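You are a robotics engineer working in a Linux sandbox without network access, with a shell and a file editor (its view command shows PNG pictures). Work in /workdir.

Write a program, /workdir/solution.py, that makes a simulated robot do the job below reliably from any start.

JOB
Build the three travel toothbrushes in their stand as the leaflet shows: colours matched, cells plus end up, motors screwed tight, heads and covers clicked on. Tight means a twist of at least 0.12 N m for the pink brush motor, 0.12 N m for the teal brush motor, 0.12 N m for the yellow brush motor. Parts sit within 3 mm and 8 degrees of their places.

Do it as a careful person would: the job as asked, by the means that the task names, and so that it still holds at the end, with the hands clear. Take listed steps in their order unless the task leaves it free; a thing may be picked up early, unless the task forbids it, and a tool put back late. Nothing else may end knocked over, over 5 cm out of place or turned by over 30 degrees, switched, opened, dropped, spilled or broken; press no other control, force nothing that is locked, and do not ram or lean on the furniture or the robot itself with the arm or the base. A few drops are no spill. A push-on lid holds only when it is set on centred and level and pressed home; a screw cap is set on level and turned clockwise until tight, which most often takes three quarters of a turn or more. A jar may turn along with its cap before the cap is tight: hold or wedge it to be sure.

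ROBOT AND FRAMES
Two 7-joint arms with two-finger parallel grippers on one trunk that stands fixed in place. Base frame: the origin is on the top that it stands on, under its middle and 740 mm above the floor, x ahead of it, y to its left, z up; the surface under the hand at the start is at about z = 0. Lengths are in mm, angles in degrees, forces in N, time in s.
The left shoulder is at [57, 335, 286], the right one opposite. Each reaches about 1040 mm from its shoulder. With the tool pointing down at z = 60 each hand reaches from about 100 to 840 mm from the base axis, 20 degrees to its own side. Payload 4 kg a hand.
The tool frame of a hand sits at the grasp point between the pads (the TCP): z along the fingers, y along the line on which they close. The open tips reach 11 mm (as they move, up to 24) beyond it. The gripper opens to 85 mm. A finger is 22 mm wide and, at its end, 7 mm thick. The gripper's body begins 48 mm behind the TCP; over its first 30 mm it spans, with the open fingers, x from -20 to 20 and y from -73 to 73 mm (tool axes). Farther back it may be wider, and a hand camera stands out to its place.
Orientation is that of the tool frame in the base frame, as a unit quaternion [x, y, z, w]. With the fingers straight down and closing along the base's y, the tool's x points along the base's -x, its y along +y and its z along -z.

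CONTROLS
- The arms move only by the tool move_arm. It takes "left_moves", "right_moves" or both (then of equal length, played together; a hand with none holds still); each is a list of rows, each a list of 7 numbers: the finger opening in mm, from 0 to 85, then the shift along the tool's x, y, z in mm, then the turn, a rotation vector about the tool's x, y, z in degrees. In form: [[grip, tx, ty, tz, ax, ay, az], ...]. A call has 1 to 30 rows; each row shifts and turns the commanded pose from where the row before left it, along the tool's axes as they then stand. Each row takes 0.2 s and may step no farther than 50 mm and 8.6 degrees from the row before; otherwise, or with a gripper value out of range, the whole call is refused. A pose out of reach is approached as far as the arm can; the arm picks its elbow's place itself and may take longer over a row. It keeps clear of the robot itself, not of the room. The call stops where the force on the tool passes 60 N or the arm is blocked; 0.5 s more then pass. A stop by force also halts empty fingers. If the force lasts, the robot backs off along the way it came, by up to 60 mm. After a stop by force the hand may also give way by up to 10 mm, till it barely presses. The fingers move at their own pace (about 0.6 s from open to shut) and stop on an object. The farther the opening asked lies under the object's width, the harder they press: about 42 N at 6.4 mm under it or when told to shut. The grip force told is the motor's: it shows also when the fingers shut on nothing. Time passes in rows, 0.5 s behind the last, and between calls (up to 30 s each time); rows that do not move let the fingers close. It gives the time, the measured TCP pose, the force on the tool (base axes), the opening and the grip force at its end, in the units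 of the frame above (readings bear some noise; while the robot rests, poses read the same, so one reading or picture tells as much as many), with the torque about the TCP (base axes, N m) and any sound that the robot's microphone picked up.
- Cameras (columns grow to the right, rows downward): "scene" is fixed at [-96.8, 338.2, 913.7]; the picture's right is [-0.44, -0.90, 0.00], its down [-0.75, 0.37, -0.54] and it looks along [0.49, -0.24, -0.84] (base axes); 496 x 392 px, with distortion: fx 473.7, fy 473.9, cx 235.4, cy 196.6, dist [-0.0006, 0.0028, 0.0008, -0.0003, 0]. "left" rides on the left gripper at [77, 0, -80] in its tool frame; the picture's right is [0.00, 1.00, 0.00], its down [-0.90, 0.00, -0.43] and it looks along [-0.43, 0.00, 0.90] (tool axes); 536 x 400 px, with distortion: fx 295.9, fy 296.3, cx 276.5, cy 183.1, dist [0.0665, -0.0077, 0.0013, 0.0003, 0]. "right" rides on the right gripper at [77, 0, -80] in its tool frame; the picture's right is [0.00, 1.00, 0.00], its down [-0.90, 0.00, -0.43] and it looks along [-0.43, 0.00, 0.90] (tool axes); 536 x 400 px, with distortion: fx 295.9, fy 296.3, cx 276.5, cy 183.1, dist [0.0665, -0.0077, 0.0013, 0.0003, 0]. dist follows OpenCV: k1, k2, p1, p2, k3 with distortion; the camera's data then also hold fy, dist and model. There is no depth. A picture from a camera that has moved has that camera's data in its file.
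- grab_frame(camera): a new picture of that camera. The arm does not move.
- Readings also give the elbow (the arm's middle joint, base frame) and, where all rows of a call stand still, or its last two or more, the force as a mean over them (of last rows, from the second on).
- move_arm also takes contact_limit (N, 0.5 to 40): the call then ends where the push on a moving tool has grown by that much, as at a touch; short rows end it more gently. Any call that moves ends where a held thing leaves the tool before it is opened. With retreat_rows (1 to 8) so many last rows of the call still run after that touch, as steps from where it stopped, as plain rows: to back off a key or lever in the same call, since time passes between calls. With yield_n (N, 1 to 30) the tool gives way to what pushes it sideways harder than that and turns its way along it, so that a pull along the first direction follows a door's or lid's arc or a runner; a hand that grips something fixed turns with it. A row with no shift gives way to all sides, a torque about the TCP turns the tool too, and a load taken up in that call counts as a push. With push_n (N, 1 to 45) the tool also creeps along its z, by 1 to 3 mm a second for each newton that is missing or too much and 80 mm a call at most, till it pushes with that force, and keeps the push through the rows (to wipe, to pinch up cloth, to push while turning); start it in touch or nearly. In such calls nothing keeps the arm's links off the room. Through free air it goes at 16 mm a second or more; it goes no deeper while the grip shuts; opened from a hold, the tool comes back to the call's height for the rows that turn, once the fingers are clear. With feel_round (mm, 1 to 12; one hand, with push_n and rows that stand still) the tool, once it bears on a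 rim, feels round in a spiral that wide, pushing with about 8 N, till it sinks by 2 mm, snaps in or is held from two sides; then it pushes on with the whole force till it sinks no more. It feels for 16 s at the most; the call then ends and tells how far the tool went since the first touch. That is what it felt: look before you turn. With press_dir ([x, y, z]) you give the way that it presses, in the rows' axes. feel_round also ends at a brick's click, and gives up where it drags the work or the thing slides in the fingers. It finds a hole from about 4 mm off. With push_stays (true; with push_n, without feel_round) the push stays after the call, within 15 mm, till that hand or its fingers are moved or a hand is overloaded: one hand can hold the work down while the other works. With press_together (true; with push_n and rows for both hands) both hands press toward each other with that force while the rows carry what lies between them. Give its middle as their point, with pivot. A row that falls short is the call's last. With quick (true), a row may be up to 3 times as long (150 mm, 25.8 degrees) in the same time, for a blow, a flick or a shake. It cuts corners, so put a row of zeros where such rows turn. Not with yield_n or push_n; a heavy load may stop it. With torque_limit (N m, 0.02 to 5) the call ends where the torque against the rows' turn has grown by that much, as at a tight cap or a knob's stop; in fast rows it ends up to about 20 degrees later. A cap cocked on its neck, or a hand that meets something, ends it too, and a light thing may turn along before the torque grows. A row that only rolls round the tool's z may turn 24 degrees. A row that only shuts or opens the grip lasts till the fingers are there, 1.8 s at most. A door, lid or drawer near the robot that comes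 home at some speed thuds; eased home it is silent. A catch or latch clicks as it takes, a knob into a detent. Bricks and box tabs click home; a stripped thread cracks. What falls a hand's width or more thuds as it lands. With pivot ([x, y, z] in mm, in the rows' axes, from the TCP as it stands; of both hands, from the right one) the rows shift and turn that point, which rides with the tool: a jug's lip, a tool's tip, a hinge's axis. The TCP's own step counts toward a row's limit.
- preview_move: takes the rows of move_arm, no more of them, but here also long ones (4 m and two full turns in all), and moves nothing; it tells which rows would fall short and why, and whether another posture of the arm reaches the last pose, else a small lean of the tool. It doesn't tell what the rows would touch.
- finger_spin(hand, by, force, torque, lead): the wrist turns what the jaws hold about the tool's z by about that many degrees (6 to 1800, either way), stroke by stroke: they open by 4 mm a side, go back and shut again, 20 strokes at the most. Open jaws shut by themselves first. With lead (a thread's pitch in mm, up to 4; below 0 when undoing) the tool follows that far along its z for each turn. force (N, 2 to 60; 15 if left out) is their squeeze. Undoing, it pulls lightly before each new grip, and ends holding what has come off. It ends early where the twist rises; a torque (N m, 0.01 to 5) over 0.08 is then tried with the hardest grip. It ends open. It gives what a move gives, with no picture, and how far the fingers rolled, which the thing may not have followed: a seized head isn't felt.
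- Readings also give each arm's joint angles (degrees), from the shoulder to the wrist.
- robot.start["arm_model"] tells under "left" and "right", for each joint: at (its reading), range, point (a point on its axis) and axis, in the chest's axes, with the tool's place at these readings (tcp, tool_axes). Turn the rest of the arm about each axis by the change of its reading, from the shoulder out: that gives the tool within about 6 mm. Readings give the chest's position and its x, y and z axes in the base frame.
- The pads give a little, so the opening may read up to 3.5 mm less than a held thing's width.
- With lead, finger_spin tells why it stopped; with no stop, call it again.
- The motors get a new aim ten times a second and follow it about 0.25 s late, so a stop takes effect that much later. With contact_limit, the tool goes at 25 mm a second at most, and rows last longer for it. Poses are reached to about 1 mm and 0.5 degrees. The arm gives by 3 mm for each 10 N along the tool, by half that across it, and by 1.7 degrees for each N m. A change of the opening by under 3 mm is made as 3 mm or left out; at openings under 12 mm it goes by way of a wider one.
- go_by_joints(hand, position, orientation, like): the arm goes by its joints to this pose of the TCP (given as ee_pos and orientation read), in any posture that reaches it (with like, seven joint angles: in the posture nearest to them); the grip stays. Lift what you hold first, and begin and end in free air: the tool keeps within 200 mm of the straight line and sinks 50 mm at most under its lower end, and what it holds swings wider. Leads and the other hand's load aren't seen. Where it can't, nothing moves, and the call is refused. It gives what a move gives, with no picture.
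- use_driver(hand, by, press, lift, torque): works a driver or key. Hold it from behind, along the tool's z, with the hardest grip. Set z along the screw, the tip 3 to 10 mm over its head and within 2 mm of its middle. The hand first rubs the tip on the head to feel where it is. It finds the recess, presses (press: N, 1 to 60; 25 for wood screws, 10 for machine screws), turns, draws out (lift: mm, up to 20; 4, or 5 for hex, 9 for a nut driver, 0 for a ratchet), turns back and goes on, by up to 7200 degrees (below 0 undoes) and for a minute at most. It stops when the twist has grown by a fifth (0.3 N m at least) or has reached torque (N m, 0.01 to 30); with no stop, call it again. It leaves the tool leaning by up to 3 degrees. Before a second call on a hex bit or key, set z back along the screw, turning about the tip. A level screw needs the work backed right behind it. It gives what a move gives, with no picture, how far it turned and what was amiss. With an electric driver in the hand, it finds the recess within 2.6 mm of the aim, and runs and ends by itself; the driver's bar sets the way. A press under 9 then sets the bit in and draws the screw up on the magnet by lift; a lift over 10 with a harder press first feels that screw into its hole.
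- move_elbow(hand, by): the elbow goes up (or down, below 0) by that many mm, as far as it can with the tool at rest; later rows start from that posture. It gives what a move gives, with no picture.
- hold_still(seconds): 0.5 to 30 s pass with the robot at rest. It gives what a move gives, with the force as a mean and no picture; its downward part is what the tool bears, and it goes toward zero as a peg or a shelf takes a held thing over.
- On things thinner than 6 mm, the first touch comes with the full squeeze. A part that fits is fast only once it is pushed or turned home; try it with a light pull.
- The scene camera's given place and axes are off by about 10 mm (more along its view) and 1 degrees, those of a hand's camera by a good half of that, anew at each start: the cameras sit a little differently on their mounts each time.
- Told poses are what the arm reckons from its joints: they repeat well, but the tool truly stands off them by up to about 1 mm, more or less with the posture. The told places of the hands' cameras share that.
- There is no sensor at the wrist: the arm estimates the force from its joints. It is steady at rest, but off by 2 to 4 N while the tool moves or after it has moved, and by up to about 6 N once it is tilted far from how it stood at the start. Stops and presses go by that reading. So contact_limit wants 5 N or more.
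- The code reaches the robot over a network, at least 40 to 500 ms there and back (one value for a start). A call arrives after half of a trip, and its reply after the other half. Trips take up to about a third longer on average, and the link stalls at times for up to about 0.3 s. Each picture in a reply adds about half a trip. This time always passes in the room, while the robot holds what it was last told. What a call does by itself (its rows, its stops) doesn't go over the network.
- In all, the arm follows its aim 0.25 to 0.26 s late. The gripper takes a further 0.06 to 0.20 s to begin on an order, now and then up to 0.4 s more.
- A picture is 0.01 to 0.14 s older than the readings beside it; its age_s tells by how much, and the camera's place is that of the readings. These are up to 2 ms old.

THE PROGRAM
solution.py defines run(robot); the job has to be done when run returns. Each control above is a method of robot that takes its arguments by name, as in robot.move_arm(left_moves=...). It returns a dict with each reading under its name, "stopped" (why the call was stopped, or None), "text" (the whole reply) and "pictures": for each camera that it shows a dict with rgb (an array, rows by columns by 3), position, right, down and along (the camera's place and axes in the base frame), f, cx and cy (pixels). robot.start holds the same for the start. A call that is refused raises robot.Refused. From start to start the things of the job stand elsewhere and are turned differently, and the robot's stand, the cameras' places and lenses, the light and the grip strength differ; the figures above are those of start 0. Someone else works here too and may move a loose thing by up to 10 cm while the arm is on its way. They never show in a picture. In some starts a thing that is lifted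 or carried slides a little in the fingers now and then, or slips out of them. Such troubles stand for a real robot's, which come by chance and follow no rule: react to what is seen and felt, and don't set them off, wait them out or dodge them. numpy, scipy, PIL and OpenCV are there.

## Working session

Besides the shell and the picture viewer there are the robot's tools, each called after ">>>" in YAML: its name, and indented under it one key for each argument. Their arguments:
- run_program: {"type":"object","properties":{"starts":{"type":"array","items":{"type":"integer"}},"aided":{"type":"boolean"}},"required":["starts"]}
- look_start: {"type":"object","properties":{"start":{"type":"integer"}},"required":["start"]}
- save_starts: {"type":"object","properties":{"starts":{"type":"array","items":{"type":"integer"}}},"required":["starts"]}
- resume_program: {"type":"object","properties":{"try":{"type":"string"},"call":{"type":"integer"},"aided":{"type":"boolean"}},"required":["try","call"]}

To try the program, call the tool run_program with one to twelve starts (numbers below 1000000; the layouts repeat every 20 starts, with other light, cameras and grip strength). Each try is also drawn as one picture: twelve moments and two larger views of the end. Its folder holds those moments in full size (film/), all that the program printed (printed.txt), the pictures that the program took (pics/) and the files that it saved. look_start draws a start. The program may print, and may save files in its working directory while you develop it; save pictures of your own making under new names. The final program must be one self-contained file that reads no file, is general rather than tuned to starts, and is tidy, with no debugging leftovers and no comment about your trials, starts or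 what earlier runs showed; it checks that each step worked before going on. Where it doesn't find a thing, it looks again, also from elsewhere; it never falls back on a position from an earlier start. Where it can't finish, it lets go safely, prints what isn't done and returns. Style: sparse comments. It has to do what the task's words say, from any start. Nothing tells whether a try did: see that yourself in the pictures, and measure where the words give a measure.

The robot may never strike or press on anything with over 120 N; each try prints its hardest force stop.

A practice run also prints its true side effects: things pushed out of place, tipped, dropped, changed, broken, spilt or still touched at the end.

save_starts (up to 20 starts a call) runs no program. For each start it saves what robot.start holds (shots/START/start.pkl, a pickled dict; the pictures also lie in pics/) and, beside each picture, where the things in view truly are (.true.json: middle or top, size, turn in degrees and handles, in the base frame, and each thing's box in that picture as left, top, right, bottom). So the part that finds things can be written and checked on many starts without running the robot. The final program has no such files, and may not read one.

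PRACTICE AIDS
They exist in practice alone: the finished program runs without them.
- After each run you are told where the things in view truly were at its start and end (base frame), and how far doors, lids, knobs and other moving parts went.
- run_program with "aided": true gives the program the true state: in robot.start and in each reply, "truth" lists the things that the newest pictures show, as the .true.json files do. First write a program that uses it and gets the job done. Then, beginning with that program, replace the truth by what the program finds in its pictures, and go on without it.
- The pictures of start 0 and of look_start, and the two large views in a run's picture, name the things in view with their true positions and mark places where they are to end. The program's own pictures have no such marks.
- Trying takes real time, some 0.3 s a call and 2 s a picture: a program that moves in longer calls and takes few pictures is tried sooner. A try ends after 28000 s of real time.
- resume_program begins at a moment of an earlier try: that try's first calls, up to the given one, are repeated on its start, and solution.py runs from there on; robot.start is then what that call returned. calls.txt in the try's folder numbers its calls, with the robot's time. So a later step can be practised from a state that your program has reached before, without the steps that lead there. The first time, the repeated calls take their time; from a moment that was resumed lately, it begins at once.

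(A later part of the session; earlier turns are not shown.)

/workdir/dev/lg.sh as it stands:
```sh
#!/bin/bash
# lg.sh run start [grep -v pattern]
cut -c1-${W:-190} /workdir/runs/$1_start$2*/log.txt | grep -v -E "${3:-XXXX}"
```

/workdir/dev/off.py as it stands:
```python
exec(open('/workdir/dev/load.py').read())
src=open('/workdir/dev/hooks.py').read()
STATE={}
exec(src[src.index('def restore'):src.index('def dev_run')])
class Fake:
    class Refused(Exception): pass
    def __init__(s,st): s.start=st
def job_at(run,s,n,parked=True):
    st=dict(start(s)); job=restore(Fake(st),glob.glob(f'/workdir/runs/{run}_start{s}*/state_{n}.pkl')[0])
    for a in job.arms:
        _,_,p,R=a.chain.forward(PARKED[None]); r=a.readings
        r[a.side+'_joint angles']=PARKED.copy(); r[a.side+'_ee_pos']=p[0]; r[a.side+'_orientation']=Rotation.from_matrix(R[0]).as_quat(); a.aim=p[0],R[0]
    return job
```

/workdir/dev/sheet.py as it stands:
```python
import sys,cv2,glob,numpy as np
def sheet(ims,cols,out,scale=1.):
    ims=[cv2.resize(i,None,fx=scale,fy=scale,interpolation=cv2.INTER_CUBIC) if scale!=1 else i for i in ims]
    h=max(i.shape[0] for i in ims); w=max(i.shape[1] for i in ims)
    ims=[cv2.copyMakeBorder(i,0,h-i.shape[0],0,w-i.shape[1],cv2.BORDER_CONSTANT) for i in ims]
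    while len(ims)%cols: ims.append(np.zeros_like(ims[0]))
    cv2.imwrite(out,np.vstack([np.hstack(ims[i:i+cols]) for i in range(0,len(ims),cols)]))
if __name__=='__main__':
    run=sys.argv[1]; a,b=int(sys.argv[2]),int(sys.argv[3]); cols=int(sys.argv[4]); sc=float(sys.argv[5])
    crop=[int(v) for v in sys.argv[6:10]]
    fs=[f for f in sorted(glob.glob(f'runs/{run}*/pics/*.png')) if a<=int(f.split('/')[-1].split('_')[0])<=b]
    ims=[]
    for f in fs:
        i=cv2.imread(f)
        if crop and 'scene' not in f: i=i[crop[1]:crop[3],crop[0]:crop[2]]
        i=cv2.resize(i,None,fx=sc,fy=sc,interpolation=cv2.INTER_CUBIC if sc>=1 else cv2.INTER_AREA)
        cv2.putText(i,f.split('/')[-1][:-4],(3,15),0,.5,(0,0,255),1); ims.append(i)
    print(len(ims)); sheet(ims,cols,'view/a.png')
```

```bash
cd /workdir && sed -n 1,250p src/i_work.py
```

```text
# ---------------------------------------------------------------- taking hold

# grip: where the fingers take a part, from its lower end; depth: how far their tips reach past that;
# opening, squeeze: their width before and at the grip. Then heights above the table: entry, where the
# part's lower end meets the brush; inside, where it is surely past that; seat, where it belongs; and
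# clear, which the fingertips must stay above.
Hold = namedtuple("Hold", "grip depth opening squeeze entry inside seat clear")
HOLDS = {
    "handle": Hold(37.5, 10, 42, 20.0, 24, 16, 4, 25.5),
    "cell": Hold(43.0, 8, 28, 9.0, 62, 52, 8, 63.5),
    "ring": Hold(2.0, 4, 38, 23.0, 62, 56, 48, 0),
    "motor": Hold(26.0, 10, 42, 19.0, 66, 59.5, 52, 0),
    "head": Hold(17.0, 10, 28, 5.0, 115, 111.5, 100, 0),
    "cover": Hold(62.0, 10, 40, 22.5, 168, 97, 92.5, 0),
}
YAWS = np.arange(0, 360, 15.0)
NUDGES = ((0, 0), (0, 0), (1.3, 0), (-1.3, 0), (0, 1.1), (0, -1.1), (2.6, 0), (-2.6, 0))


def tip_height(p, R, width):
    """The height of the fingertips' lowest corner."""
    return p[..., 2] + tip_reach(width) * R[..., 2, 2] - 11 * abs(R[..., 2, 0])


def grasps(part, floor, any_way):
    """Poses in which the fingers take a part; unless any_way, only those that can stand it on a brush."""
    hold = HOLDS[part.kind]
    if part.lying:
        R = [hand_frame(bearing(way * part.axis), lean) for way in (1, -1) for lean in range(-60, 46, 15)]
    else:
        upward = part.axis * np.sign(part.axis[2])
        tilt = turn(np.cross(UP, upward), angle(UP, upward) * (angle(UP, upward) > 6))
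        R = [tilt @ hand_frame(yaw, lean) for yaw in YAWS for lean in (-30, -15, 0, 15, 30, 45, 60)]
    R = np.array(R)
    grip = hold.grip
    if any_way and part.kind != "ring":
        grip = part.shape.middle if part.lying else hold.grip if part.axis[2] > 0 else max(12, part.shape.length - 55)
    p = part.base + grip * part.axis + (hold.depth - tip_reach(hold.squeeze)) * R[:, :, 2]
    support = max(floor, part.base[2] + 5 if part.kind == "head" and not part.lying else 0)
    p[:, 2] += np.maximum(support + 1.5 - tip_height(p, R, hold.squeeze), 0)
    keep = any_way | (abs(upright_lean(part.axis @ R)) < 62)
    return p[keep], R[keep]


def upright_lean(axis):
    """The hand's lean at which an axis, given in the tool's frame, points up."""
    return np.degrees(np.arctan2(-axis[..., 0], -axis[..., 2]))


def holdings(load, part):
    """Poses in which a hand's load takes the place of a part."""
    lean = upright_lean(load.axis)
    if part.lying:
        R = np.array([hand_frame(bearing(way * part.axis), lean - 90 * way) for way in (1, -1)])
    else:
        R = np.array([hand_frame(yaw, lean) for yaw in YAWS])
    return part.base - R @ load.base, R


def release_height(load):
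    """How low the hand can bring the lower end of its load on a brush."""
    hold = HOLDS[load.kind]
    R = hand_frame(0, upright_lean(load.axis))
    return max(hold.seat, hold.clear - tip_height(-R @ load.base, R, hold.squeeze))


def in_hand(part, p, R):
    return part.moved(-p @ R, R.T)


# ---------------------------------------------------------------- the job

class Job(Scout):
    def seatings(self, arm, load, brush, near):
        """Postures above a brush from which the load can go down onto it, best first."""
        hold, low = HOLDS[load.kind], release_height(load)
        R = np.array([hand_frame(yaw, upright_lean(load.axis)) for yaw in YAWS])
        return arm.options(brush.point(low) - R @ load.base, R, np.zeros(len(R)), near, pull=0.003,
                           hover=max(hold.entry + 25, self.room.headroom + 15) - low, width=hold.opening, skip=[brush])

    def takings(self, arm, part, p, R, cost):
        floor = self.room.floor(part.middle[None])[0]
        return arm.options(p, R, cost, arm.q, hover=self.room.headroom + 15 - floor, pull=0.003,
                           width=HOLDS[part.kind].opening, skip=[part])

    def plan(self, part, brush, arms):
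        """The best way to take a part: (cost, arm, posture above it, pose, whether it then fits the brush)."""
        floor, plans = self.room.floor(part.middle[None])[0], []
        for any_way in (False, True):
            p, R = grasps(part, floor, any_way)
            leans = np.rint(upright_lean(part.axis @ R))
            for arm in arms if len(p) else ():
                cost = (np.degrees(np.arccos(-R[:, 2, 2])) / 40) ** 2 + 0.3 * (arm is not self.arm) + 20 * any_way
                if not any_way:
                    cost += (leans / 45) ** 2 + 0.5 * (leans < 0)
                best = {}
                for total, q, k in self.takings(arm, part, p, R, cost):
                    best.setdefault(leans[k], (total, q, k))
                for total, q, k in list(best.values())[:4]:
                    after = [(0,)] if any_way else self.seatings(arm, in_hand(part, p[k], R[k]), brush, q)
                    plans += [(total + then[0], arm, q, (p[k], R[k]), not any_way) for then in after[:1]]
            if plans:
                return min(plans, key=lambda plan: plan[0])
        return np.inf, None, None, None, False

    def refind(self, part, views):
        """The part as two close views show it, also if it has been moved; and whether it is where it was."""
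        room = self.room
        seen = part.fitted(views, 4, 9, either_way=part.kind != "ring")
        note('   refind', part.name, r1(seen.middle), r1(seen.axis, 2), round(seen.match, 2), round(seen.like, 2))  # dev
        room.loose.remove(part)
        if seen.score < 0.55:
            found = find_parts(views, [(part.kind, part.colour)] * 3, room, part.middle, 150)
            found = [p for p in found if not any(map(p.overlaps, room.loose))]
            if not found:
                raise Trouble(f"the {part.name} isn't where it was")
            seen = found[0]
        room.loose.append(seen)
        return seen, norm(seen.middle - part.middle) < 15 and angle(seen.axis, part.axis) < 30

    def fetch(self, kind, brush):
        """Takes the next part for a brush, so that it can be set on."""
        room, wanted, in_way = self.room, part_for(kind, brush), []
        for _ in range(8):
            if not any((p.kind, p.colour) == wanted for p in room.loose):
                self.look_again()
            choice, in_way = in_way or [p for p in room.loose if (p.kind, p.colour) == wanted], []
            if not choice:
                raise Trouble(f"no {kind} for the {brush.name} is to be seen")
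            (cost, taker, q, _, fits), part = min(((self.plan(p, brush, self.arms), p) for p in choice), key=lambda e: e[0][0])
            note('  plan', part.name, taker and taker.side, round(cost, 1), fits)  # dev
            arm = self.use(taker or min(self.arms, key=lambda a: abs(norm(a.chain.shoulder - part.middle) - 550)))
            arm.jaws(HOLDS[part.kind].opening)
            part, still = self.refind(part, arm.inspect(part.middle, [part], near=q))
            if not still:
                continue
            _, _, q, pose, fits = self.plan(part, brush, [arm])
            if q is not None:
                self.pick(part, q, *pose)
                if fits and (part.kind, part.colour) == wanted:
                    return
                self.set_down(brush)
            elif not self.within_reach(part, brush, room.loose):
                in_way = self.blockers(part, brush)
                if not in_way:
                    self.shove(part, brush)
        raise Trouble(f"no good hold on the {kind} was found")

    def within_reach(self, part, brush, loose):
        """Whether a part could be taken if these were the loose parts."""
        loose, self.room.loose = self.room.loose, loose
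        arm = self.plan(part, brush, self.arms)[1]
        self.room.loose = loose
        return arm is not None

    def blockers(self, part, brush):
        """The neighbours that can be moved away and so would free a part."""
        loose = self.room.loose
        return [other for other in loose if 0 < norm(other.middle - part.middle) < 100
                and (other.lying or other.kind in STEPS[:2]) and self.within_reach(other, brush, loose)
                and self.within_reach(part, brush, [p for p in loose if p is not other])]

    def shoves(self, part, brush):
        """Ways to push a lying part lengthwise to where it can be taken: (arm, posture, pose, push, the part there)."""
        room, body = self.room, part.spheres()
        things, others = room.spheres(self.arm, [part]), [p for p in room.loose if p is not part]

        def squeeze(shift):
            return min((cdist(body[:, :3] + shift, things[:, :3]) - body[:, 3:] - things[:, 3]).min(), 0)

        for far, way in itertools.product(range(30, 181, 25), (1, -1)):
            ahead = way * unit(at(part.axis, 0))
            there, push = part.moved((far - 10) * ahead, np.eye(3)), (far + 8) * ahead
            if (min(squeeze(s * ahead) for s in range(5, far + 1, 5)) < squeeze(0) - 4
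                    or not self.within_reach(there, brush, others)):
                continue
            yaws, leans, sides = lattice(YAWS[::6], range(-30, 46, 15), (0, -6, 6)).T
            R = np.array([hand_frame(bearing(ahead) + yaw, lean) for yaw, lean in zip(yaws, leans)])
            end = part.base + (way < 0) * part.shape.length * part.axis
            p = end - 17 * ahead + np.outer(sides, np.cross(UP, ahead)) - tip_reach(0) * R[:, :, 2]
            p[:, 2] += max(part.middle[2] - 3.5, 3) - tip_height(p, R, 0)
            for arm in self.arms:
                clear = np.array([arm.hand_gaps(p + s * push, R, 1, [part])[0] for s in np.linspace(0, 1, 12)]).min(0) > 0
                cost = abs(leans) / 20 + abs(sides) / 3 + 100 * ~clear
                for _, q, k in arm.options(p, R, cost, arm.q, hover=room.headroom + 15, width=1)[:20]:
                    after, good = arm.shifted(q[None], push - (room.headroom + 15) * UP)
                    if clear[k] and good[0] and arm.link_gaps(after)[0] > 0:
                        yield arm, q, (p[k], R[k]), push, there

    def shove(self, part, brush):
        """Pushes a part out from beside whatever keeps the fingers from it."""
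        for arm, q, (p, R), push, there in self.shoves(part, brush) if part.lying else ():
            note('   shove', arm.side, r1(p), r1(push))  # dev
            self.use(arm).jaws(0.0)
            arm.travel(q)
            arm.slide(p + 35 * UP, R, rest=0)
            if arm.feel(p, limit=8):
                raise Trouble(f"the fingers met something beside the {part.name}")
            arm.feel(p + push, limit=10)
            self.room.loose[self.room.loose.index(part)] = there
            arm.slide(arm.aim[0] - 4 * unit(push), rest=0)
            return arm.rise()
        raise Trouble(f"the {part.name} is out of the hands' reach")

    def pick(self, part, q, p, R):
        arm, hold = self.arm, HOLDS[part.kind]
        arm.travel(q)
        arm.slide(at(p, p[2] + max(part.spheres()[:, 2].max() + 25 - tip_height(p, R, hold.opening), 20)), R, rest=0)
        if arm.feel(p, limit=8):
            raise Trouble(f"the fingers met something beside the {part.name}")
        arm.settle(p)
        seen = part.fitted([arm.look([part])], 1, 5)
        note('   at grasp', r1(seen.middle - part.middle), round(seen.match, 2), round(seen.like, 2), 'lean', r1(upright_lean(part.axis @ R)))  # dev
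        if seen.score < 0.3:
            raise Trouble(f"the {part.name} isn't between the fingers")
        arm.jaws(hold.squeeze)
        note('   width', arm.width, arm.readings[arm.side + '_gripper_force'])  # dev
        if not max(hold.squeeze + 0.9, 2 * part.shape.cones[0][1] - 4.5) < arm.width < 2 * part.shape.radius + 2:
            raise Trouble(f"the fingers missed the {part.name}")
        self.room.loose.remove(part)
        arm.load = in_hand(part, arm.p, arm.R)
        arm.load.base[1] = arm.load.axis[1] = 0
        arm.sighted = arm.sight_load(arm.look(at_load=True))
        arm.slide(arm.aim[0] + 14 * UP, step=4, rest=0)
        arm.rise()

    def let_go(self):
        arm = self.arm
        kind, arm.load = arm.load.kind, None
        arm.jaws(HOLDS[kind].opening)
        arm.rise()

    def set_down(self, brush):
        """Puts the load on a free spot, so that it can be taken the right way from there."""
        arm, room, load = self.arm, self.room, self.arm.load
        spots = lattice(np.arange(240, 601, 40), np.arange(-280, 281, 40), [20])
        things = room.spheres(arm)
        free = (cdist(spots, things[:, :3]) - things[:, 3]).min(1)
        spots = spots[np.argsort(4 * ramp(free, 130, 50) + norm(spots - at((430, 0.3 * arm.chain.shoulder[1]), 20)) / 200)]
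        axes = [UP] * (load.kind in STEPS[:3]) + list(heading(YAWS[::2])) * (load.kind != "ring")
        choices = []
        for spot in spots[:12]:
            for axis in axes:
                rest = load.shape.middle if axis is UP else load.shape.radius
                part = Part(load.kind, load.colour, at(spot, rest + 0.3) - load.shape.middle * axis, axis)
                p, R = holdings(load, part)
                p[:, 2] += np.maximum(1 - tip_height(p, R, arm.grip), 0)
                for cost, q, k in self.takings(arm, part, p, R, 10 * (R[:, 2, 2] > -0.45))[:1]:
```

```bash
cd /workdir && sed -n 250,460p src/i_work.py; cat dev/common.py
```

```text
                for cost, q, k in self.takings(arm, part, p, R, 10 * (R[:, 2, 2] > -0.45))[:1]:
                    choices.append((cost + min(self.plan(part, brush, [arm])[0], 50), q, p[k], R[k]))
            if any(choice[0] < 10 for choice in choices):
                break
        if not choices:
            raise Trouble(f"there is no place to put the {load.name} down")
        _, q, p, R = min(choices, key=lambda choice: choice[0])
        note('   set down', round(_, 1), r1(p))  # dev
        arm.travel(q)
        arm.slide(p + 35 * UP, R, rest=0)
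        arm.feel(p)
        room.loose.append(load.moved(arm.p, arm.R))
        self.let_go()

    def locate(self, brush, doubt=None, **how):
        """Measures where a brush stands, also if the stand has been moved; gives the views."""
        room, side_on = self.room, doubt not in (None, "cell")
        if side_on:
            how = dict(ranges=(190, 250), slant=48)
        for _ in range(3):
            views = self.arm.inspect((brush.top + brush.point(DECK)) / 2 if side_on else brush.top, [brush], **how)
            if brush.measure(views, doubt):
                return views
            for view in views:
                view.block(room.fixtures, view.hulls)
            score, stand = find_stand(views, room.stand.middle, 130)
            if score > 0.25:
                room.put_stand(stand)
        raise Trouble(f"the {brush.name} isn't to be seen")

    def examine(self, kind, brush):
        """Looks whether a part is on a brush, and notes how high it sits."""
        brush.heights.setdefault(kind, HOLDS[kind].seat)
        height = brush.gauge(self.locate(brush, doubt=kind), kind)
        self.truth(None, brush)  # dev
        if height is None:
            del brush.heights[kind]
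        else:
            brush.heights[kind] = max(height, HOLDS[kind].seat)
        return height is not None

    def seating(self, brush):
        found = self.seatings(self.arm, self.arm.load, brush, self.arm.q)
        if not found:
            raise Trouble(f"the {self.arm.load.name} can't be brought to the {brush.name}")
        return found[0][1]

    def insert(self, brush):
        """Lowers the load onto the brush; where it bears on a rim, looks again and tries beside it."""
        arm, kind = self.arm, self.arm.load.kind
        hold = HOLDS[kind]
        for attempt, nudge in enumerate(NUDGES):
            if attempt < 2:
                arm.rise()
                self.locate(brush, near=self.seating(brush))
                arm.travel(self.seating(brush))
                arm.slide(*arm.pose_for(brush.point(hold.entry + 22), brush.axis), rest=1)
                arm.check_load()
            ahead = unit(np.cross(arm.R[:, 1], UP))
            start = brush.point(hold.entry + 5) + nudge[0] * ahead + nudge[1] * arm.R[:, 1]
            arm.slide(*arm.pose_for(start, brush.axis), step=6, rest=1)
            arm.settle(start, arm.load.base)
            arm.look(at_load=True)  # dev
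            self.truth(arm.load, brush)  # dev
            arm.feel(arm.aim[0] - (hold.entry + 5 - release_height(arm.load)) * brush.axis, step=2.5)
            height = arm.load.moved(arm.p, arm.R).base[2]
            note('   insert', kind, nudge, 'height', round(height, 1), r1(arm.force))  # dev
            if height < hold.inside:
                brush.heights[kind] = hold.seat
                return
            arm.slide(arm.aim[0] + (hold.entry + 8 - height) * brush.axis, step=5, rest=0)
        raise Trouble(f"the {arm.load.name} doesn't go in")

    def bear_down(self, force, step=4.0):
        """Pushes straight down, harder step by step, up to a force or until something snaps in."""
        arm = self.arm
        place = arm.p
        for _ in range(12):
            if arm.snapped or arm.force[2] > force - 2:
                break
            arm.slide(arm.aim[0] + 0.7 * at(place - arm.p, 0) - min(0.4 * (force - arm.force[2]), step) * UP, step=2.5)
            note('   push', r1(arm.p), r1(arm.force))  # dev

    def above(self, brush, height, width, wrist=None):
        """Brings the upright hand over a brush; gives the pose in which the fingertips are at a height on it."""
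        arm = self.arm
        R = np.array([hand_frame(yaw) for yaw in YAWS])
        p = brush.point(height + tip_reach(width))
        found = arm.options(np.tile(p, (len(R), 1)), R, np.zeros(len(R)), arm.q, hover=brush.top[2] + 20 - height,
                            pull=0.006 if wrist is None else 0, width=max(width, 1), skip=[brush])
        if not found:
            raise Trouble(f"the hand can't get over the {brush.name}")
        _, q, k = min(found, key=lambda option: option[0] + (wrist is not None and abs(option[1][6] - wrist) / 15))
        arm.jaws(width)
        arm.travel(q)
        return p, R[k]

    def press(self, brush):
        """Pushes the brush's top part home with the shut fingertips."""
        arm = self.arm
        p, R = self.above(brush, brush.top[2] + 6, 0.0)
        arm.slide(p, R, step=10, rest=1)
        arm.settle(p)
        if arm.slide(arm.aim[0] - 15 * UP, step=2.5, contact_limit=7):
            self.bear_down(48)
        arm.ease()
        arm.rise()

    def screw(self, brush):
        """Turns the motor a full turn further than its thread is long.

        The hand presses down meanwhile, so that the handle slips in its socket only well past tight.
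        The elbow swings with each stroke, so this is left to the arm that has more room.
        """
        hold, (normal, _) = HOLDS["motor"], self.room.walls[0]
        arm = self.use(min(self.arms, key=lambda a: a.chain.shoulder @ normal + 50 * (a is not self.arm)))
        p, R = self.above(brush, hold.seat + 20, hold.opening, wrist=-70 * arm.chain.signs[6])
        arm.slide(at(p, arm.aim[0][2]), R, rest=0)
        if arm.feel(p, limit=8):
            raise Trouble("the fingers met something beside the motor")
        stroke = np.array([[0, 0, 0, 0, 0, 18.0]] * 10)
        arm.snapped = False
        for count in range(6):
            if count:
                arm.play(-stroke)
            arm.settle(p)
            arm.jaws(hold.squeeze)
            if not 22 < arm.width < 28:
                raise Trouble("the fingers missed the motor")
            self.bear_down(20, step=8)
            height = arm.p[2]  # dev
            q = arm.q  # dev
            arm.play(np.vstack([stroke, np.zeros(6)]))
            note('   stroke', r1(q, 0), r1(arm.q, 0), 'links', r1(arm.link_gaps(np.array([q, arm.q]))), 'sunk', r1(height - arm.p[2], 2), r1(arm.force), r1(arm.moment[2], 2))  # dev
            arm.ease()
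            arm.jaws(hold.opening)
        arm.rise()

    def fit_on(self, kind, brush, again):
        """One part onto one brush, made fast and checked."""
        hold, fast = HOLDS[kind], kind in STEPS[:3]
        if not (again and self.examine(kind, brush)):
            self.fetch(kind, brush)
            self.arm.snapped = False
            self.insert(brush)
            if kind == "head":
                self.bear_down(48)
            fast |= kind != "motor" and self.arm.snapped
            self.arm.ease()
            self.let_go()
            self.examine(kind, brush)
        for attempt in range(4):
            if kind not in brush.heights:
                raise Trouble("it isn't on the brush")
            if brush.heights[kind] < hold.seat + 2.6 and (fast or attempt > 1):
                brush.heights[kind] = hold.seat
                return
            if kind == "motor":
                self.screw(brush)
            else:
                self.arm.snapped = False
                self.press(brush)
            fast |= kind == "motor" or self.arm.snapped
            self.examine(kind, brush)
        raise Trouble("it doesn't go home")

    def recover(self, brush):
        arm = self.arm
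        arm.ease()
        if arm.load is None:
            arm.jaws(min(max(arm.grip, arm.width + 10 * (arm.width > arm.grip + 1)), 85))
        arm.rise()
        if arm.load is not None:
            self.set_down(brush)

    def build(self, kind, brush):
        for attempt in range(6):
            try:
                if attempt:
                    self.recover(brush)
                return self.fit_on(kind, brush, again=attempt > 0)
            except self.mishaps as trouble:
                print(f"{brush.name}, {kind}: {trouble}")
                note(traceback.format_exc() if not isinstance(trouble, Trouble) else '')  # dev
        raise Trouble(f"the {kind} of the {brush.name} isn't in place")

    def withdraw(self):
        """Puts down what is still held and takes both hands out of the way."""
        for arm in sorted(self.arms, key=lambda a: a is not self.arm):
            try:
                if arm is self.arm and self.room.brushes:
                    self.recover(self.room.brushes[0])
                arm.park()
            except self.mishaps as trouble:
                print(f"The {arm.side} arm stays where it is: {trouble}")


def run(robot):
    job, done = Job(robot), []
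    try:
        job.prepare()
        job.checkpoint()  # dev
        for kind, brush in itertools.product(STEPS, job.room.brushes):
            job.build(kind, brush)
            done.append((kind, brush.colour))
        print("All three toothbrushes are built.")
    except job.mishaps as trouble:
        left = [f"{colour} {kind}" for kind, colour in itertools.product(STEPS, COLOURS) if (kind, colour) not in done]
        print(f"Stopped, as {trouble}. Not done: {', '.join(left)}.")
    job.withdraw()
import pickle,time,json,glob,sys,os
sys.path.insert(0,'/workdir/dev')
for f in sorted(glob.glob('/workdir/src/*.py')): exec(compile(open(f).read(),f,'exec'))
from sheet import sheet
def start(s): return pickle.load(open(f'/workdir/shots/{s}/start.pkl','rb'))
def r1(v,k=1): return np.round(np.asarray(v,float),k).tolist()
def pic(f):
    d=json.load(open(f[:-4]+'.json')); d['rgb']=cv2.imread(f)[:,:,::-1].copy(); return d
def truth(s):
    seen={}
    for c in ['scene','left','right']:
        for t in json.load(open(f'/workdir/shots/{s}/pics/000_{c}.true.json'))['things']: seen[(t['name'],tuple(t['centre']))]=t
    return list(seen.values())
```

```bash
cd /workdir && for s in 3 9 12 13 14; do echo "== $s"; W=200 dev/lg.sh 024 $s | grep -E "stroke" | head -13; done
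```

```text
== 3
[975|67|521]    stroke [33.0, 28.0, -3.0, 117.0, 2.0, 36.0, 68.0] [82.0, 48.0, 75.0, 119.0, -56.0, 61.0, -53.0] links [184.1, 139.4] sunk 1.2 [-6.2, -0.1, 18.3] 0.04
[993|67|530]    stroke [-3.0, 42.0, -57.0, 116.0, 47.0, 50.0, 24.0] [74.0, 38.0, 57.0, 118.0, -44.0, 49.0, -65.0] links [183.2, 182.1] sunk 0.9 [-3.6, 1.2, 14.1] 0.07
[1011|67|540]    stroke [-2.0, 41.0, -55.0, 116.0, 45.0, 48.0, 26.0] [71.0, 36.0, 52.0, 118.0, -41.0, 46.0, -68.0] links [183.4, 182.0] sunk 1.2 [-4.4, 1.4, 17.9] 0.03
[1029|67|550]    stroke [-2.0, 40.0, -54.0, 116.0, 45.0, 48.0, 26.0] [70.0, 35.0, 50.0, 118.0, -39.0, 45.0, -70.0] links [182.5, 181.6] sunk 1.0 [-3.6, 1.6, 18.7] 0.1
[1045|67|558]    stroke [-1.0, 40.0, -54.0, 116.0, 44.0, 48.0, 26.0] [70.0, 35.0, 51.0, 118.0, -39.0, 46.0, -70.0] links [183.8, 183.1] sunk 0.4 [-3.2, 0.2, 19.8] 0.03
[1059|68|565]    stroke [-3.0, 42.0, -58.0, 116.0, 48.0, 50.0, 23.0] [74.0, 37.0, 57.0, 118.0, -43.0, 48.0, -66.0] links [183.6, 183.2] sunk 0.4 [-4.6, -0.5, 20.7] 0.0
[1297|77|688]    stroke [3.0, 34.0, -55.0, 126.0, 44.0, 42.0, 61.0] [76.0, 27.0, 44.0, 128.0, -32.0, 36.0, -39.0] links [184.1, 182.9] sunk 1.0 [2.8, -3.8, 19.6] -0.08
[1310|78|694]    stroke [-1.0, 40.0, -64.0, 126.0, 51.0, 47.0, 54.0] [78.0, 28.0, 47.0, 128.0, -34.0, 37.0, -36.0] links [183.8, 183.2] sunk 1.0 [3.3, -5.2, 19.3] -0.09
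[1327|78|703]    stroke [-1.0, 40.0, -64.0, 126.0, 52.0, 48.0, 53.0] [77.0, 28.0, 46.0, 128.0, -34.0, 37.0, -36.0] links [184.1, 182.9] sunk 1.2 [1.8, -3.9, 18.6] -0.09
[1340|78|709]    stroke [2.0, 36.0, -59.0, 126.0, 47.0, 44.0, 58.0] [78.0, 28.0, 48.0, 128.0, -36.0, 37.0, -34.0] links [184.6, 183.4] sunk 1.1 [0.6, -3.4, 20.2] -0.03
[1356|78|718]    stroke [1.0, 37.0, -59.0, 126.0, 48.0, 44.0, 58.0] [78.0, 28.0, 47.0, 128.0, -34.0, 37.0, -37.0] links [184.2, 184.0] sunk 0.3 [1.3, -3.8, 20.3] 0.06
[1372|78|726]    stroke [-1.0, 40.0, -64.0, 126.0, 51.0, 48.0, 53.0] [75.0, 27.0, 43.0, 128.0, -32.0, 35.0, -38.0] links [183.5, 183.6] sunk 0.2 [0.5, -3.7, 22.1] 0.02
[1478|82|786]    stroke [12.0, 36.0, -25.0, 105.0, 21.0, 44.0, 71.0] [67.0, 46.0, 60.0, 107.0, -48.0, 58.0, -45.0] links [183.8, 183.0] sunk 0.7 [-4.8, 2.3, 18.3] 0.05
== 9
[986|70|560]    stroke [41.0, 35.0, 0.0, 102.0, -0.0, 43.0, -70.0] [4.0, 55.0, -66.0, 100.0, 56.0, 65.0, 62.0] links [182.9, 182.0] sunk 1.3 [-3.5, 3.4, 16.4] 0.27
[1004|70|571]    stroke [79.0, 50.0, 66.0, 103.0, -52.0, 63.0, -24.0] [4.0, 55.0, -66.0, 100.0, 56.0, 64.0, 61.0] links [146.5, 182.3] sunk 1.6 [-3.3, 3.5, 16.6] 0.16
[1022|70|581]    stroke [79.0, 50.0, 66.0, 104.0, -52.0, 63.0, -24.0] [4.0, 55.0, -66.0, 100.0, 56.0, 65.0, 61.0] links [146.2, 181.2] sunk 1.6 [-1.8, 3.4, 15.2] 0.21
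[1039|70|591]    stroke [79.0, 50.0, 65.0, 103.0, -52.0, 63.0, -24.0] [4.0, 55.0, -66.0, 100.0, 56.0, 65.0, 61.0] links [146.4, 181.5] sunk 1.9 [-1.1, 3.8, 15.9] 0.03
[1058|70|601]    stroke [79.0, 50.0, 65.0, 104.0, -52.0, 62.0, -24.0] [3.0, 55.0, -66.0, 101.0, 56.0, 64.0, 61.0] links [146.3, 180.9] sunk 2.7 [-1.7, 2.0, 14.3] 0.24
[1074|70|610]    stroke [79.0, 50.0, 65.0, 103.0, -52.0, 63.0, -24.0] [4.0, 55.0, -67.0, 100.0, 56.0, 65.0, 61.0] links [146.8, 183.0] sunk 0.9 [-2.0, 2.9, 16.8] -0.02
[1177|73|675]    stroke [48.0, 41.0, 20.0, 91.0, -18.0, 51.0, -66.0] [6.0, 55.0, -57.0, 89.0, 50.0, 64.0, 60.0] links [184.0, 182.6] sunk 1.2 [0.1, 5.6, 19.4] 0.21
[1194|73|685]    stroke [74.0, 60.0, 74.0, 91.0, -60.0, 75.0, -35.0] [6.0, 55.0, -57.0, 89.0, 50.0, 65.0, 60.0] links [155.5, 182.5] sunk 1.1 [0.2, 3.6, 15.8] 0.15
[1212|73|696]    stroke [74.0, 60.0, 74.0, 92.0, -60.0, 75.0, -35.0] [6.0, 55.0, -58.0, 89.0, 50.0, 65.0, 60.0] links [155.6, 181.4] sunk 2.0 [-0.5, 7.4, 17.1] 0.23
[1231|73|707]    stroke [74.0, 60.0, 74.0, 92.0, -60.0, 75.0, -35.0] [6.0, 55.0, -58.0, 89.0, 50.0, 64.0, 60.0] links [155.3, 181.2] sunk 1.7 [-0.3, 3.3, 15.4] 0.17
[1250|73|718]    stroke [74.0, 60.0, 74.0, 92.0, -60.0, 75.0, -35.0] [6.0, 55.0, -58.0, 89.0, 51.0, 65.0, 60.0] links [155.5, 180.4] sunk 3.3 [2.4, 5.5, 11.6] -0.04
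[1269|73|729]    stroke [74.0, 60.0, 74.0, 92.0, -60.0, 74.0, -35.0] [6.0, 55.0, -58.0, 89.0, 50.0, 64.0, 60.0] links [155.6, 181.2] sunk 1.0 [0.8, 5.2, 16.8] 0.05
[1427|81|812]    stroke [67.0, 32.0, 28.0, 113.0, -22.0, 40.0, -70.0] [11.0, 43.0, -55.0, 111.0, 47.0, 51.0, 44.0] links [183.1, 182.2] sunk 1.0 [1.5, 4.2, 18.5] 0.24
== 12
[954|65|539]    stroke [31.0, 40.0, -20.0, 93.0, 17.0, 49.0, -72.0] [6.0, 67.0, -79.0, 92.0, 67.0, 79.0, 72.0] links [184.3, 182.8] sunk 1.0 [0.7, 1.4, 16.2] 0.14
[971|65|549]    stroke [73.0, 47.0, 51.0, 95.0, -42.0, 59.0, -22.0] [10.0, 55.0, -60.0, 92.0, 52.0, 64.0, 81.0] links [175.9, 182.1] sunk 0.9 [0.7, 2.7, 15.5] -0.04
[988|65|559]    stroke [81.0, 57.0, 72.0, 96.0, -58.0, 71.0, -11.0] [11.0, 55.0, -60.0, 92.0, 52.0, 65.0, 80.0] links [128.2, 182.4] sunk 1.1 [-1.6, 2.6, 18.1] -0.19
[1008|65|569]    stroke [80.0, 58.0, 72.0, 95.0, -58.0, 72.0, -12.0] [10.0, 55.0, -60.0, 92.0, 52.0, 65.0, 80.0] links [129.4, 182.4] sunk 1.3 [-2.1, 1.6, 16.5] 0.07
[1025|65|579]    stroke [81.0, 57.0, 71.0, 95.0, -57.0, 72.0, -11.0] [10.0, 55.0, -60.0, 92.0, 52.0, 65.0, 80.0] links [128.9, 183.3] sunk 0.5 [0.9, 1.6, 16.4] 0.06
[1042|65|589]    stroke [80.0, 57.0, 71.0, 95.0, -57.0, 71.0, -11.0] [10.0, 55.0, -61.0, 92.0, 52.0, 65.0, 81.0] links [130.9, 182.6] sunk 0.3 [-2.5, 3.8, 18.8] -0.01
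[1147|68|652]    stroke [40.0, 46.0, 1.0, 79.0, -1.0, 56.0, -69.0] [9.0, 67.0, -73.0, 78.0, 64.0, 79.0, 70.0] links [184.0, 182.9] sunk 1.2 [-1.1, 1.6, 18.0] -0.12
[1166|68|663]    stroke [68.0, 56.0, 59.0, 81.0, -50.0, 70.0, -35.0] [14.0, 58.0, -53.0, 77.0, 47.0, 68.0, 78.0] links [180.6, 182.8] sunk 1.1 [-3.8, 2.6, 15.3] 0.06
[1186|69|675]    stroke [66.0, 54.0, 53.0, 80.0, -45.0, 68.0, -37.0] [14.0, 58.0, -54.0, 78.0, 47.0, 68.0, 78.0] links [182.9, 181.7] sunk 1.3 [-3.3, 0.2, 18.6] -0.01
[1204|69|684]    stroke [66.0, 54.0, 53.0, 80.0, -45.0, 68.0, -37.0] [14.0, 58.0, -54.0, 78.0, 48.0, 68.0, 78.0] links [183.2, 182.2] sunk 0.9 [-1.8, 1.7, 17.2] -0.02
[1221|69|694]    stroke [66.0, 54.0, 53.0, 80.0, -45.0, 67.0, -37.0] [14.0, 58.0, -54.0, 78.0, 48.0, 69.0, 78.0] links [184.5, 184.0] sunk 0.5 [-1.7, 2.6, 17.0] 0.24
[1240|69|705]    stroke [67.0, 54.0, 54.0, 80.0, -46.0, 68.0, -37.0] [14.0, 56.0, -52.0, 78.0, 45.0, 67.0, 79.0] links [184.4, 184.5] sunk 0.3 [-3.8, 0.4, 17.7] 0.01
[1396|77|786]    stroke [48.0, 33.0, 1.0, 105.0, -1.0, 42.0, -76.0] [6.0, 61.0, -76.0, 103.0, 62.0, 72.0, 49.0] links [183.6, 182.7] sunk 1.1 [-2.9, 5.6, 17.8] -0.06
== 13
[1104|88|662]    stroke [46.0, 38.0, -0.0, 95.0, 0.0, 46.0, 74.0] [81.0, 51.0, 61.0, 96.0, -50.0, 64.0, -64.0] links [183.2, 137.1] sunk 1.0 [-1.3, 0.1, 18.2] 0.17
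[1121|88|671]    stroke [10.0, 60.0, -70.0, 93.0, 60.0, 71.0, 27.0] [81.0, 51.0, 62.0, 96.0, -50.0, 64.0, -64.0] links [184.9, 137.6] sunk 0.7 [-0.8, 0.4, 16.7] 0.09
[1139|88|682]    stroke [10.0, 60.0, -70.0, 93.0, 60.0, 71.0, 27.0] [81.0, 51.0, 62.0, 97.0, -50.0, 63.0, -64.0] links [184.0, 135.8] sunk 1.4 [-0.9, 0.4, 17.5] -0.01
[1157|88|693]    stroke [10.0, 60.0, -70.0, 94.0, 60.0, 71.0, 27.0] [81.0, 51.0, 62.0, 97.0, -51.0, 63.0, -63.0] links [184.2, 136.4] sunk 1.2 [-0.3, -0.2, 17.8] -0.01
[1176|88|704]    stroke [10.0, 60.0, -70.0, 93.0, 60.0, 71.0, 27.0] [81.0, 52.0, 62.0, 96.0, -50.0, 64.0, -64.0] links [183.3, 136.0] sunk 1.6 [-0.5, 0.3, 16.6] 0.12
[1192|89|714]    stroke [10.0, 60.0, -70.0, 94.0, 60.0, 71.0, 27.0] [81.0, 52.0, 62.0, 96.0, -51.0, 64.0, -64.0] links [183.9, 135.4] sunk 1.1 [-1.9, 0.7, 16.8] 0.16
[1334|96|793]    stroke [39.0, 33.0, -2.0, 106.0, 2.0, 41.0, 63.0] [84.0, 55.0, 75.0, 108.0, -58.0, 68.0, -62.0] links [182.8, 118.3] sunk 1.3 [-3.6, 0.8, 17.8] 0.12
[1350|96|803]    stroke [6.0, 47.0, -56.0, 105.0, 48.0, 56.0, 22.0] [84.0, 55.0, 75.0, 108.0, -58.0, 68.0, -62.0] links [183.7, 118.3] sunk 1.3 [-4.5, 0.4, 16.3] 0.09
[1367|96|813]    stroke [6.0, 47.0, -56.0, 105.0, 48.0, 55.0, 22.0] [84.0, 55.0, 75.0, 108.0, -59.0, 68.0, -62.0] links [183.7, 118.1] sunk 1.2 [-2.6, -0.2, 15.8] 0.1
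[1383|96|823]    stroke [6.0, 47.0, -56.0, 105.0, 48.0, 56.0, 22.0] [84.0, 55.0, 76.0, 108.0, -59.0, 69.0, -62.0] links [183.0, 118.0] sunk 1.4 [-3.4, -0.6, 16.1] 0.15
[1398|96|832]    stroke [6.0, 47.0, -56.0, 105.0, 48.0, 55.0, 22.0] [84.0, 55.0, 76.0, 108.0, -59.0, 68.0, -62.0] links [183.6, 117.7] sunk 0.4 [-4.1, 0.4, 17.7] 0.22
[1414|96|842]    stroke [6.0, 47.0, -56.0, 105.0, 47.0, 56.0, 22.0] [75.0, 42.0, 53.0, 107.0, -42.0, 53.0, -76.0] links [184.2, 177.8] sunk 0.4 [-4.0, -2.0, 20.8] 0.02
[1525|100|910]    stroke [50.0, 45.0, 0.0, 81.0, 0.0, 55.0, 69.0] [83.0, 62.0, 71.0, 83.0, -59.0, 76.0, -69.0] links [152.0, 109.3] sunk 0.9 [-0.2, -1.3, 17.4] 0.09
== 14
[809|59|512]    stroke [36.0, 36.0, 1.0, 100.0, -0.0, 44.0, -65.0] [-0.0, 55.0, -64.0, 99.0, 55.0, 64.0, 68.0] links [183.2, 181.9] sunk 1.0 [-2.8, 3.6, 18.5] 0.12
[823|59|520]    stroke [74.0, 52.0, 68.0, 102.0, -54.0, 66.0, -18.0] [-0.0, 54.0, -64.0, 99.0, 54.0, 64.0, 69.0] links [162.3, 183.1] sunk 1.0 [-1.2, 3.9, 17.6] 0.22
[838|59|530]    stroke [74.0, 52.0, 68.0, 102.0, -54.0, 66.0, -19.0] [-0.0, 55.0, -64.0, 99.0, 55.0, 64.0, 68.0] links [162.6, 181.7] sunk 0.9 [0.0, 3.2, 17.3] -0.01
[854|59|540]    stroke [74.0, 52.0, 68.0, 102.0, -54.0, 66.0, -19.0] [-0.0, 54.0, -64.0, 99.0, 55.0, 64.0, 68.0] links [162.6, 183.9] sunk 0.8 [-1.7, 4.3, 16.3] -0.06
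[870|59|550]    stroke [74.0, 52.0, 68.0, 102.0, -54.0, 65.0, -19.0] [-0.0, 55.0, -65.0, 99.0, 55.0, 65.0, 68.0] links [162.6, 184.1] sunk 0.2 [2.0, 2.2, 16.8] 0.05
[886|59|560]    stroke [75.0, 52.0, 67.0, 102.0, -53.0, 65.0, -19.0] [-1.0, 55.0, -65.0, 98.0, 55.0, 65.0, 68.0] links [162.5, 184.5] sunk 0.1 [1.5, 4.1, 17.9] 0.21
[969|62|615]    stroke [44.0, 31.0, 1.0, 109.0, -0.0, 40.0, -72.0] [1.0, 58.0, -75.0, 107.0, 62.0, 69.0, 51.0] links [184.4, 183.2] sunk 1.2 [1.1, 5.8, 18.9] 0.16
[981|62|621]    stroke [79.0, 41.0, 56.0, 110.0, -44.0, 52.0, -31.0] [7.0, 46.0, -58.0, 107.0, 49.0, 55.0, 62.0] links [161.4, 182.3] sunk 1.3 [2.2, 6.3, 16.3] 0.11
[996|62|631]    stroke [87.0, 52.0, 74.0, 111.0, -57.0, 65.0, -20.0] [7.0, 47.0, -58.0, 107.0, 49.0, 56.0, 62.0] links [109.1, 181.8] sunk 1.4 [1.3, 6.5, 18.3] 0.06
[1012|62|640]    stroke [87.0, 52.0, 74.0, 110.0, -56.0, 65.0, -20.0] [6.0, 47.0, -58.0, 107.0, 49.0, 56.0, 62.0] links [109.4, 183.5] sunk 1.0 [1.8, 5.6, 15.4] 0.25
[1028|62|650]    stroke [87.0, 51.0, 73.0, 111.0, -56.0, 64.0, -20.0] [6.0, 47.0, -59.0, 107.0, 50.0, 56.0, 61.0] links [112.1, 184.2] sunk 0.3 [3.0, 5.7, 19.6] 0.13
[1044|62|660]    stroke [86.0, 51.0, 73.0, 111.0, -56.0, 64.0, -20.0] [6.0, 47.0, -59.0, 107.0, 50.0, 56.0, 62.0] links [112.6, 183.4] sunk 0.6 [2.1, 5.0, 19.7] 0.17
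[1142|65|723]    stroke [6.0, 48.0, -42.0, 89.0, 36.0, 57.0, -74.0] [-6.0, 69.0, -81.0, 89.0, 69.0, 81.0, 86.0] links [183.7, 183.1] sunk 1.0 [0.6, -1.9, 17.9] 0.05
```

```bash
cd /workdir && for s in 3 9 10 11 12 13 14 15; do echo "== $s"; W=200 dev/lg.sh 024 $s | grep -E "   load|search|!!" | awk '{ if ($0 ~ /load \[/) { split($0,a,"across "); split(a[2],b," "); if (b[1] > 1.2) print } else print }' ; done; cat /tmp/t8.py
```

```text
== 3
[203|24|83] search: boards 3 missing [] weak []
[1166|73|617] !! pink brush, motor: the pink motor isn't between the fingers
[1719|90|923]    load [1.2, -0.1, -4.2, -0.1, 4.9, -0.0, 0.1] across 1.8 match 0.73 0.72 53 width 12.5
[1798|94|970]    load [-2.6, -0.6, -7.1, -0.2, -3.5, -0.0, 0.1] across 6.6 match 0.3 0.53 49 width 12.5
[1798|94|970] !! yellow brush, head: the yellow head has slid in the fingers
[1799|95|971] !! yellow brush, head: there is no place to put the yellow head down
[1801|95|972] !! yellow brush, head: there is no place to put the yellow head down
[1802|95|973] !! yellow brush, head: there is no place to put the yellow head down
[1804|96|974] !! yellow brush, head: there is no place to put the yellow head down
[1806|96|975] !! yellow brush, head: there is no place to put the yellow head down
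[1806|96|975] !! Traceback (most recent call last):
[1808|97|976] !! The right arm stays where it is: there is no place to put the yellow head down
== 9
[202|24|83] search: boards 2 missing [('cover', 'yellow')] weak []
[1636|89|947]    load [1.1, -0.3, -3.4, -0.1, 3.5, -0.0, 0.1] across 1.4 match 0.39 0.51 57 width 12.6
[1708|93|995]    load [-0.3, 0.0, 3.8, 0.3, -1.6, -0.0, -0.1] across 2.1 match 0.1 0.37 57 width 12.6
[2110|110|1227] search: boards 2 missing [('cover', 'yellow')] weak []
[2110|110|1227] !! yellow brush, cover: no cover for the yellow brush is to be seen
[2207|115|1277] search: boards 2 missing [('cover', 'yellow')] weak []
[2207|115|1277] !! yellow brush, cover: no cover for the yellow brush is to be seen
[2313|119|1328] search: boards 2 missing [('cover', 'yellow')] weak []
[2313|119|1328] !! yellow brush, cover: no cover for the yellow brush is to be seen
[2410|124|1378] search: boards 2 missing [('cover', 'yellow')] weak []
[2410|124|1378] !! yellow brush, cover: no cover for the yellow brush is to be seen
[2525|129|1431] search: boards 2 missing [('cover', 'yellow')] weak []
[2525|129|1431] !! yellow brush, cover: no cover for the yellow brush is to be seen
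[2626|134|1483] search: boards 2 missing [('cover', 'yellow')] weak []
[2626|134|1483] !! yellow brush, cover: no cover for the yellow brush is to be seen
[2626|134|1483] !! Traceback (most recent call last):
== 10
[182|24|84] search: boards 2 missing [] weak [('yellow motor', np.float64(0.52))]
[518|46|293]    load [3.0, 0.1, 6.6, -0.2, 4.0, 0.0, -0.1] across 6.1 match 0.72 0.73 86 width 14.0
[518|46|293] !! yellow brush, cell: the cell has slid in the fingers
[762|65|450] !! yellow brush, ring: the part slipped out of the fingers
[912|80|545] search: boards 2 missing [] weak []
[948|82|560] !! pink brush, ring: the fingers missed the ring
[982|84|584] !! pink brush, ring: the fingers missed the ring
[1013|86|605] !! pink brush, ring: the fingers missed the ring
[1043|88|626] !! pink brush, ring: the fingers missed the ring
[1078|89|650] !! pink brush, ring: the fingers missed the ring
[1113|91|674] !! pink brush, ring: the fingers missed the ring
[1113|91|674] !! Traceback (most recent call last):
== 11
[199|24|84] search: boards 2 missing [] weak []
[884|61|487] !! teal brush, motor: the part slipped out of the fingers
[986|72|538] search: boards 2 missing [] weak []
[1890|103|1054] !! teal brush, cover: the left arm finds no clear way
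[1909|105|1066] !! teal brush, cover: the left arm finds no clear way
[1922|108|1075] !! teal brush, cover: the left arm finds no clear way
[1937|111|1085] !! teal brush, cover: the left arm finds no clear way
[1952|114|1095] !! teal brush, cover: the left arm finds no clear way
[1965|117|1104] !! teal brush, cover: the left arm finds no clear way
[1965|117|1104] !! Traceback (most recent call last):
== 12
[200|24|84] search: boards 2 missing [] weak [('teal head', np.float64(0.6))]
[1677|89|967]    load [1.5, 0.2, -5.2, -0.2, 4.9, 0.1, 0.1] across 2.2 match 0.59 0.7 61 width 11.9
[2046|102|1176] !! pink brush, cover: the part slipped out of the fingers
[2143|107|1230] search: boards 2 missing [] weak []
[2260|111|1297] !! DONE
== 13
[182|24|84] search: boards 2 missing [] weak []
[406|39|232] !! teal brush, cell: the part slipped out of the fingers
[637|62|374] search: boards 2 missing [] weak []
[976|84|587] !! teal brush, motor: the teal motor isn't between the fingers
[1812|111|1095] !! pink brush, head: the part slipped out of the fingers
[1911|118|1150] search: boards 2 missing [] weak []
[2417|140|1443] !! DONE
== 14
[178|22|84] search: boards 2 missing [] weak []
[1566|84|1009] !! teal brush, cover: it isn't on the brush
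[1612|86|1042] !! teal brush, cover: it isn't on the brush
[1702|94|1093] search: boards 2 missing [('cover', 'teal')] weak []
[1702|94|1093] !! teal brush, cover: no cover for the teal brush is to be seen
[2051|107|1315] !! DONE
== 15
[178|21|85] search: boards 2 missing [('head', 'teal'), ('cover', 'yellow')] weak []
[790|55|514] !! teal brush, motor: the hand can't get over the teal brush
[796|56|521] !! teal brush, motor: the hand can't get over the teal brush
[802|56|528] !! teal brush, motor: the hand can't get over the teal brush
[807|57|534] !! teal brush, motor: the hand can't get over the teal brush
[813|57|541] !! teal brush, motor: the hand can't get over the teal brush
[819|57|547] !! teal brush, motor: the hand can't get over the teal brush
[819|57|547] !! Traceback (most recent call last):
exec(open('/workdir/dev/off.py').read())
import resource
# replay of the first survey through the new search
for s in (6,8,1):
    P=[p for p in shots('023',s) if p['step'] is None]
    job=Job(Fake(dict(start(s)))); V=[]
    for p in P:
        v=view(p,np.zeros(6)); v.arm=[a for a in job.arms if a.side==p['side']][0]
        job.arms[0].readings.update(p['read']); v.robot=np.vstack([v.arm.column]+[a.spheres() for a in job.arms if a is not v.arm]); v.stack=p['stack']; V.append(v)
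    t=time.time(); S=[v for v in V if v.stack[0]=='survey']; print(s,job.furnish(S),len(S),len(V))
    room=job.room
    for arm in job.arms: arm.mount,room.stand,e=calibrate([v for v in V if v.arm is arm],room.stand,arm.mount)
    room.brushes = [Brush(room.stand.order[k], room.stand.socket(room.stand.order[k])) for k in (1, 0, 2)]
    job.search(V); T={(t['name'],tuple(t['centre'])):t for p in P for t in p['truth']}.values()
    print(len(room.loose),[(p.name,round(p.score,2),round(min(norm(p.base+p.axis*p.shape.length/2-t['centre']) for t in T if p.kind in t['name'] and (p.colour or '') in t['name']) if any(p.kind in t['name'] and (p.colour or '') in t['name'] for t in T) else -1)) for p in room.loose],round(time.time()-t),resource.getrusage(0).ru_maxrss//1024)
```

```bash
cd /workdir && ls runs dev; grep -l -E "torque_limit|finger_spin" runs/*/calls.txt | head -30
```

```text
dev:
build.sh
cal0.py
common.py
data.py
ed.py
exp.sh
hooks.py
lab.py
lg.sh
lib0.py
load.py
m0.npy
meas.py
mont.py
off.py
sheet.py
t_col.py
t_find.py
t_fit.py
t_gauge.py
t_kin.py
t_slide.py
tab.py
z.py

runs:
002_start1
003_start0
004_start0
005_start0
006_start0
007_start0
008_start0
009_start0
010_start0
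011_start0
012_start0
013_start0
014_start0
015_start0
016_start0
017_start0
018_start0
019_start0
020_start0
020_start1
020_start5
020_start7
021_start0
021_start3
022_start0
023_start0
023_start1
023_start2
023_start3
023_start4
023_start5
023_start6
023_start8
024_start10
024_start11
024_start12
024_start13
024_start14
024_start15
024_start3
024_start9
runs/008_start0/calls.txt
```

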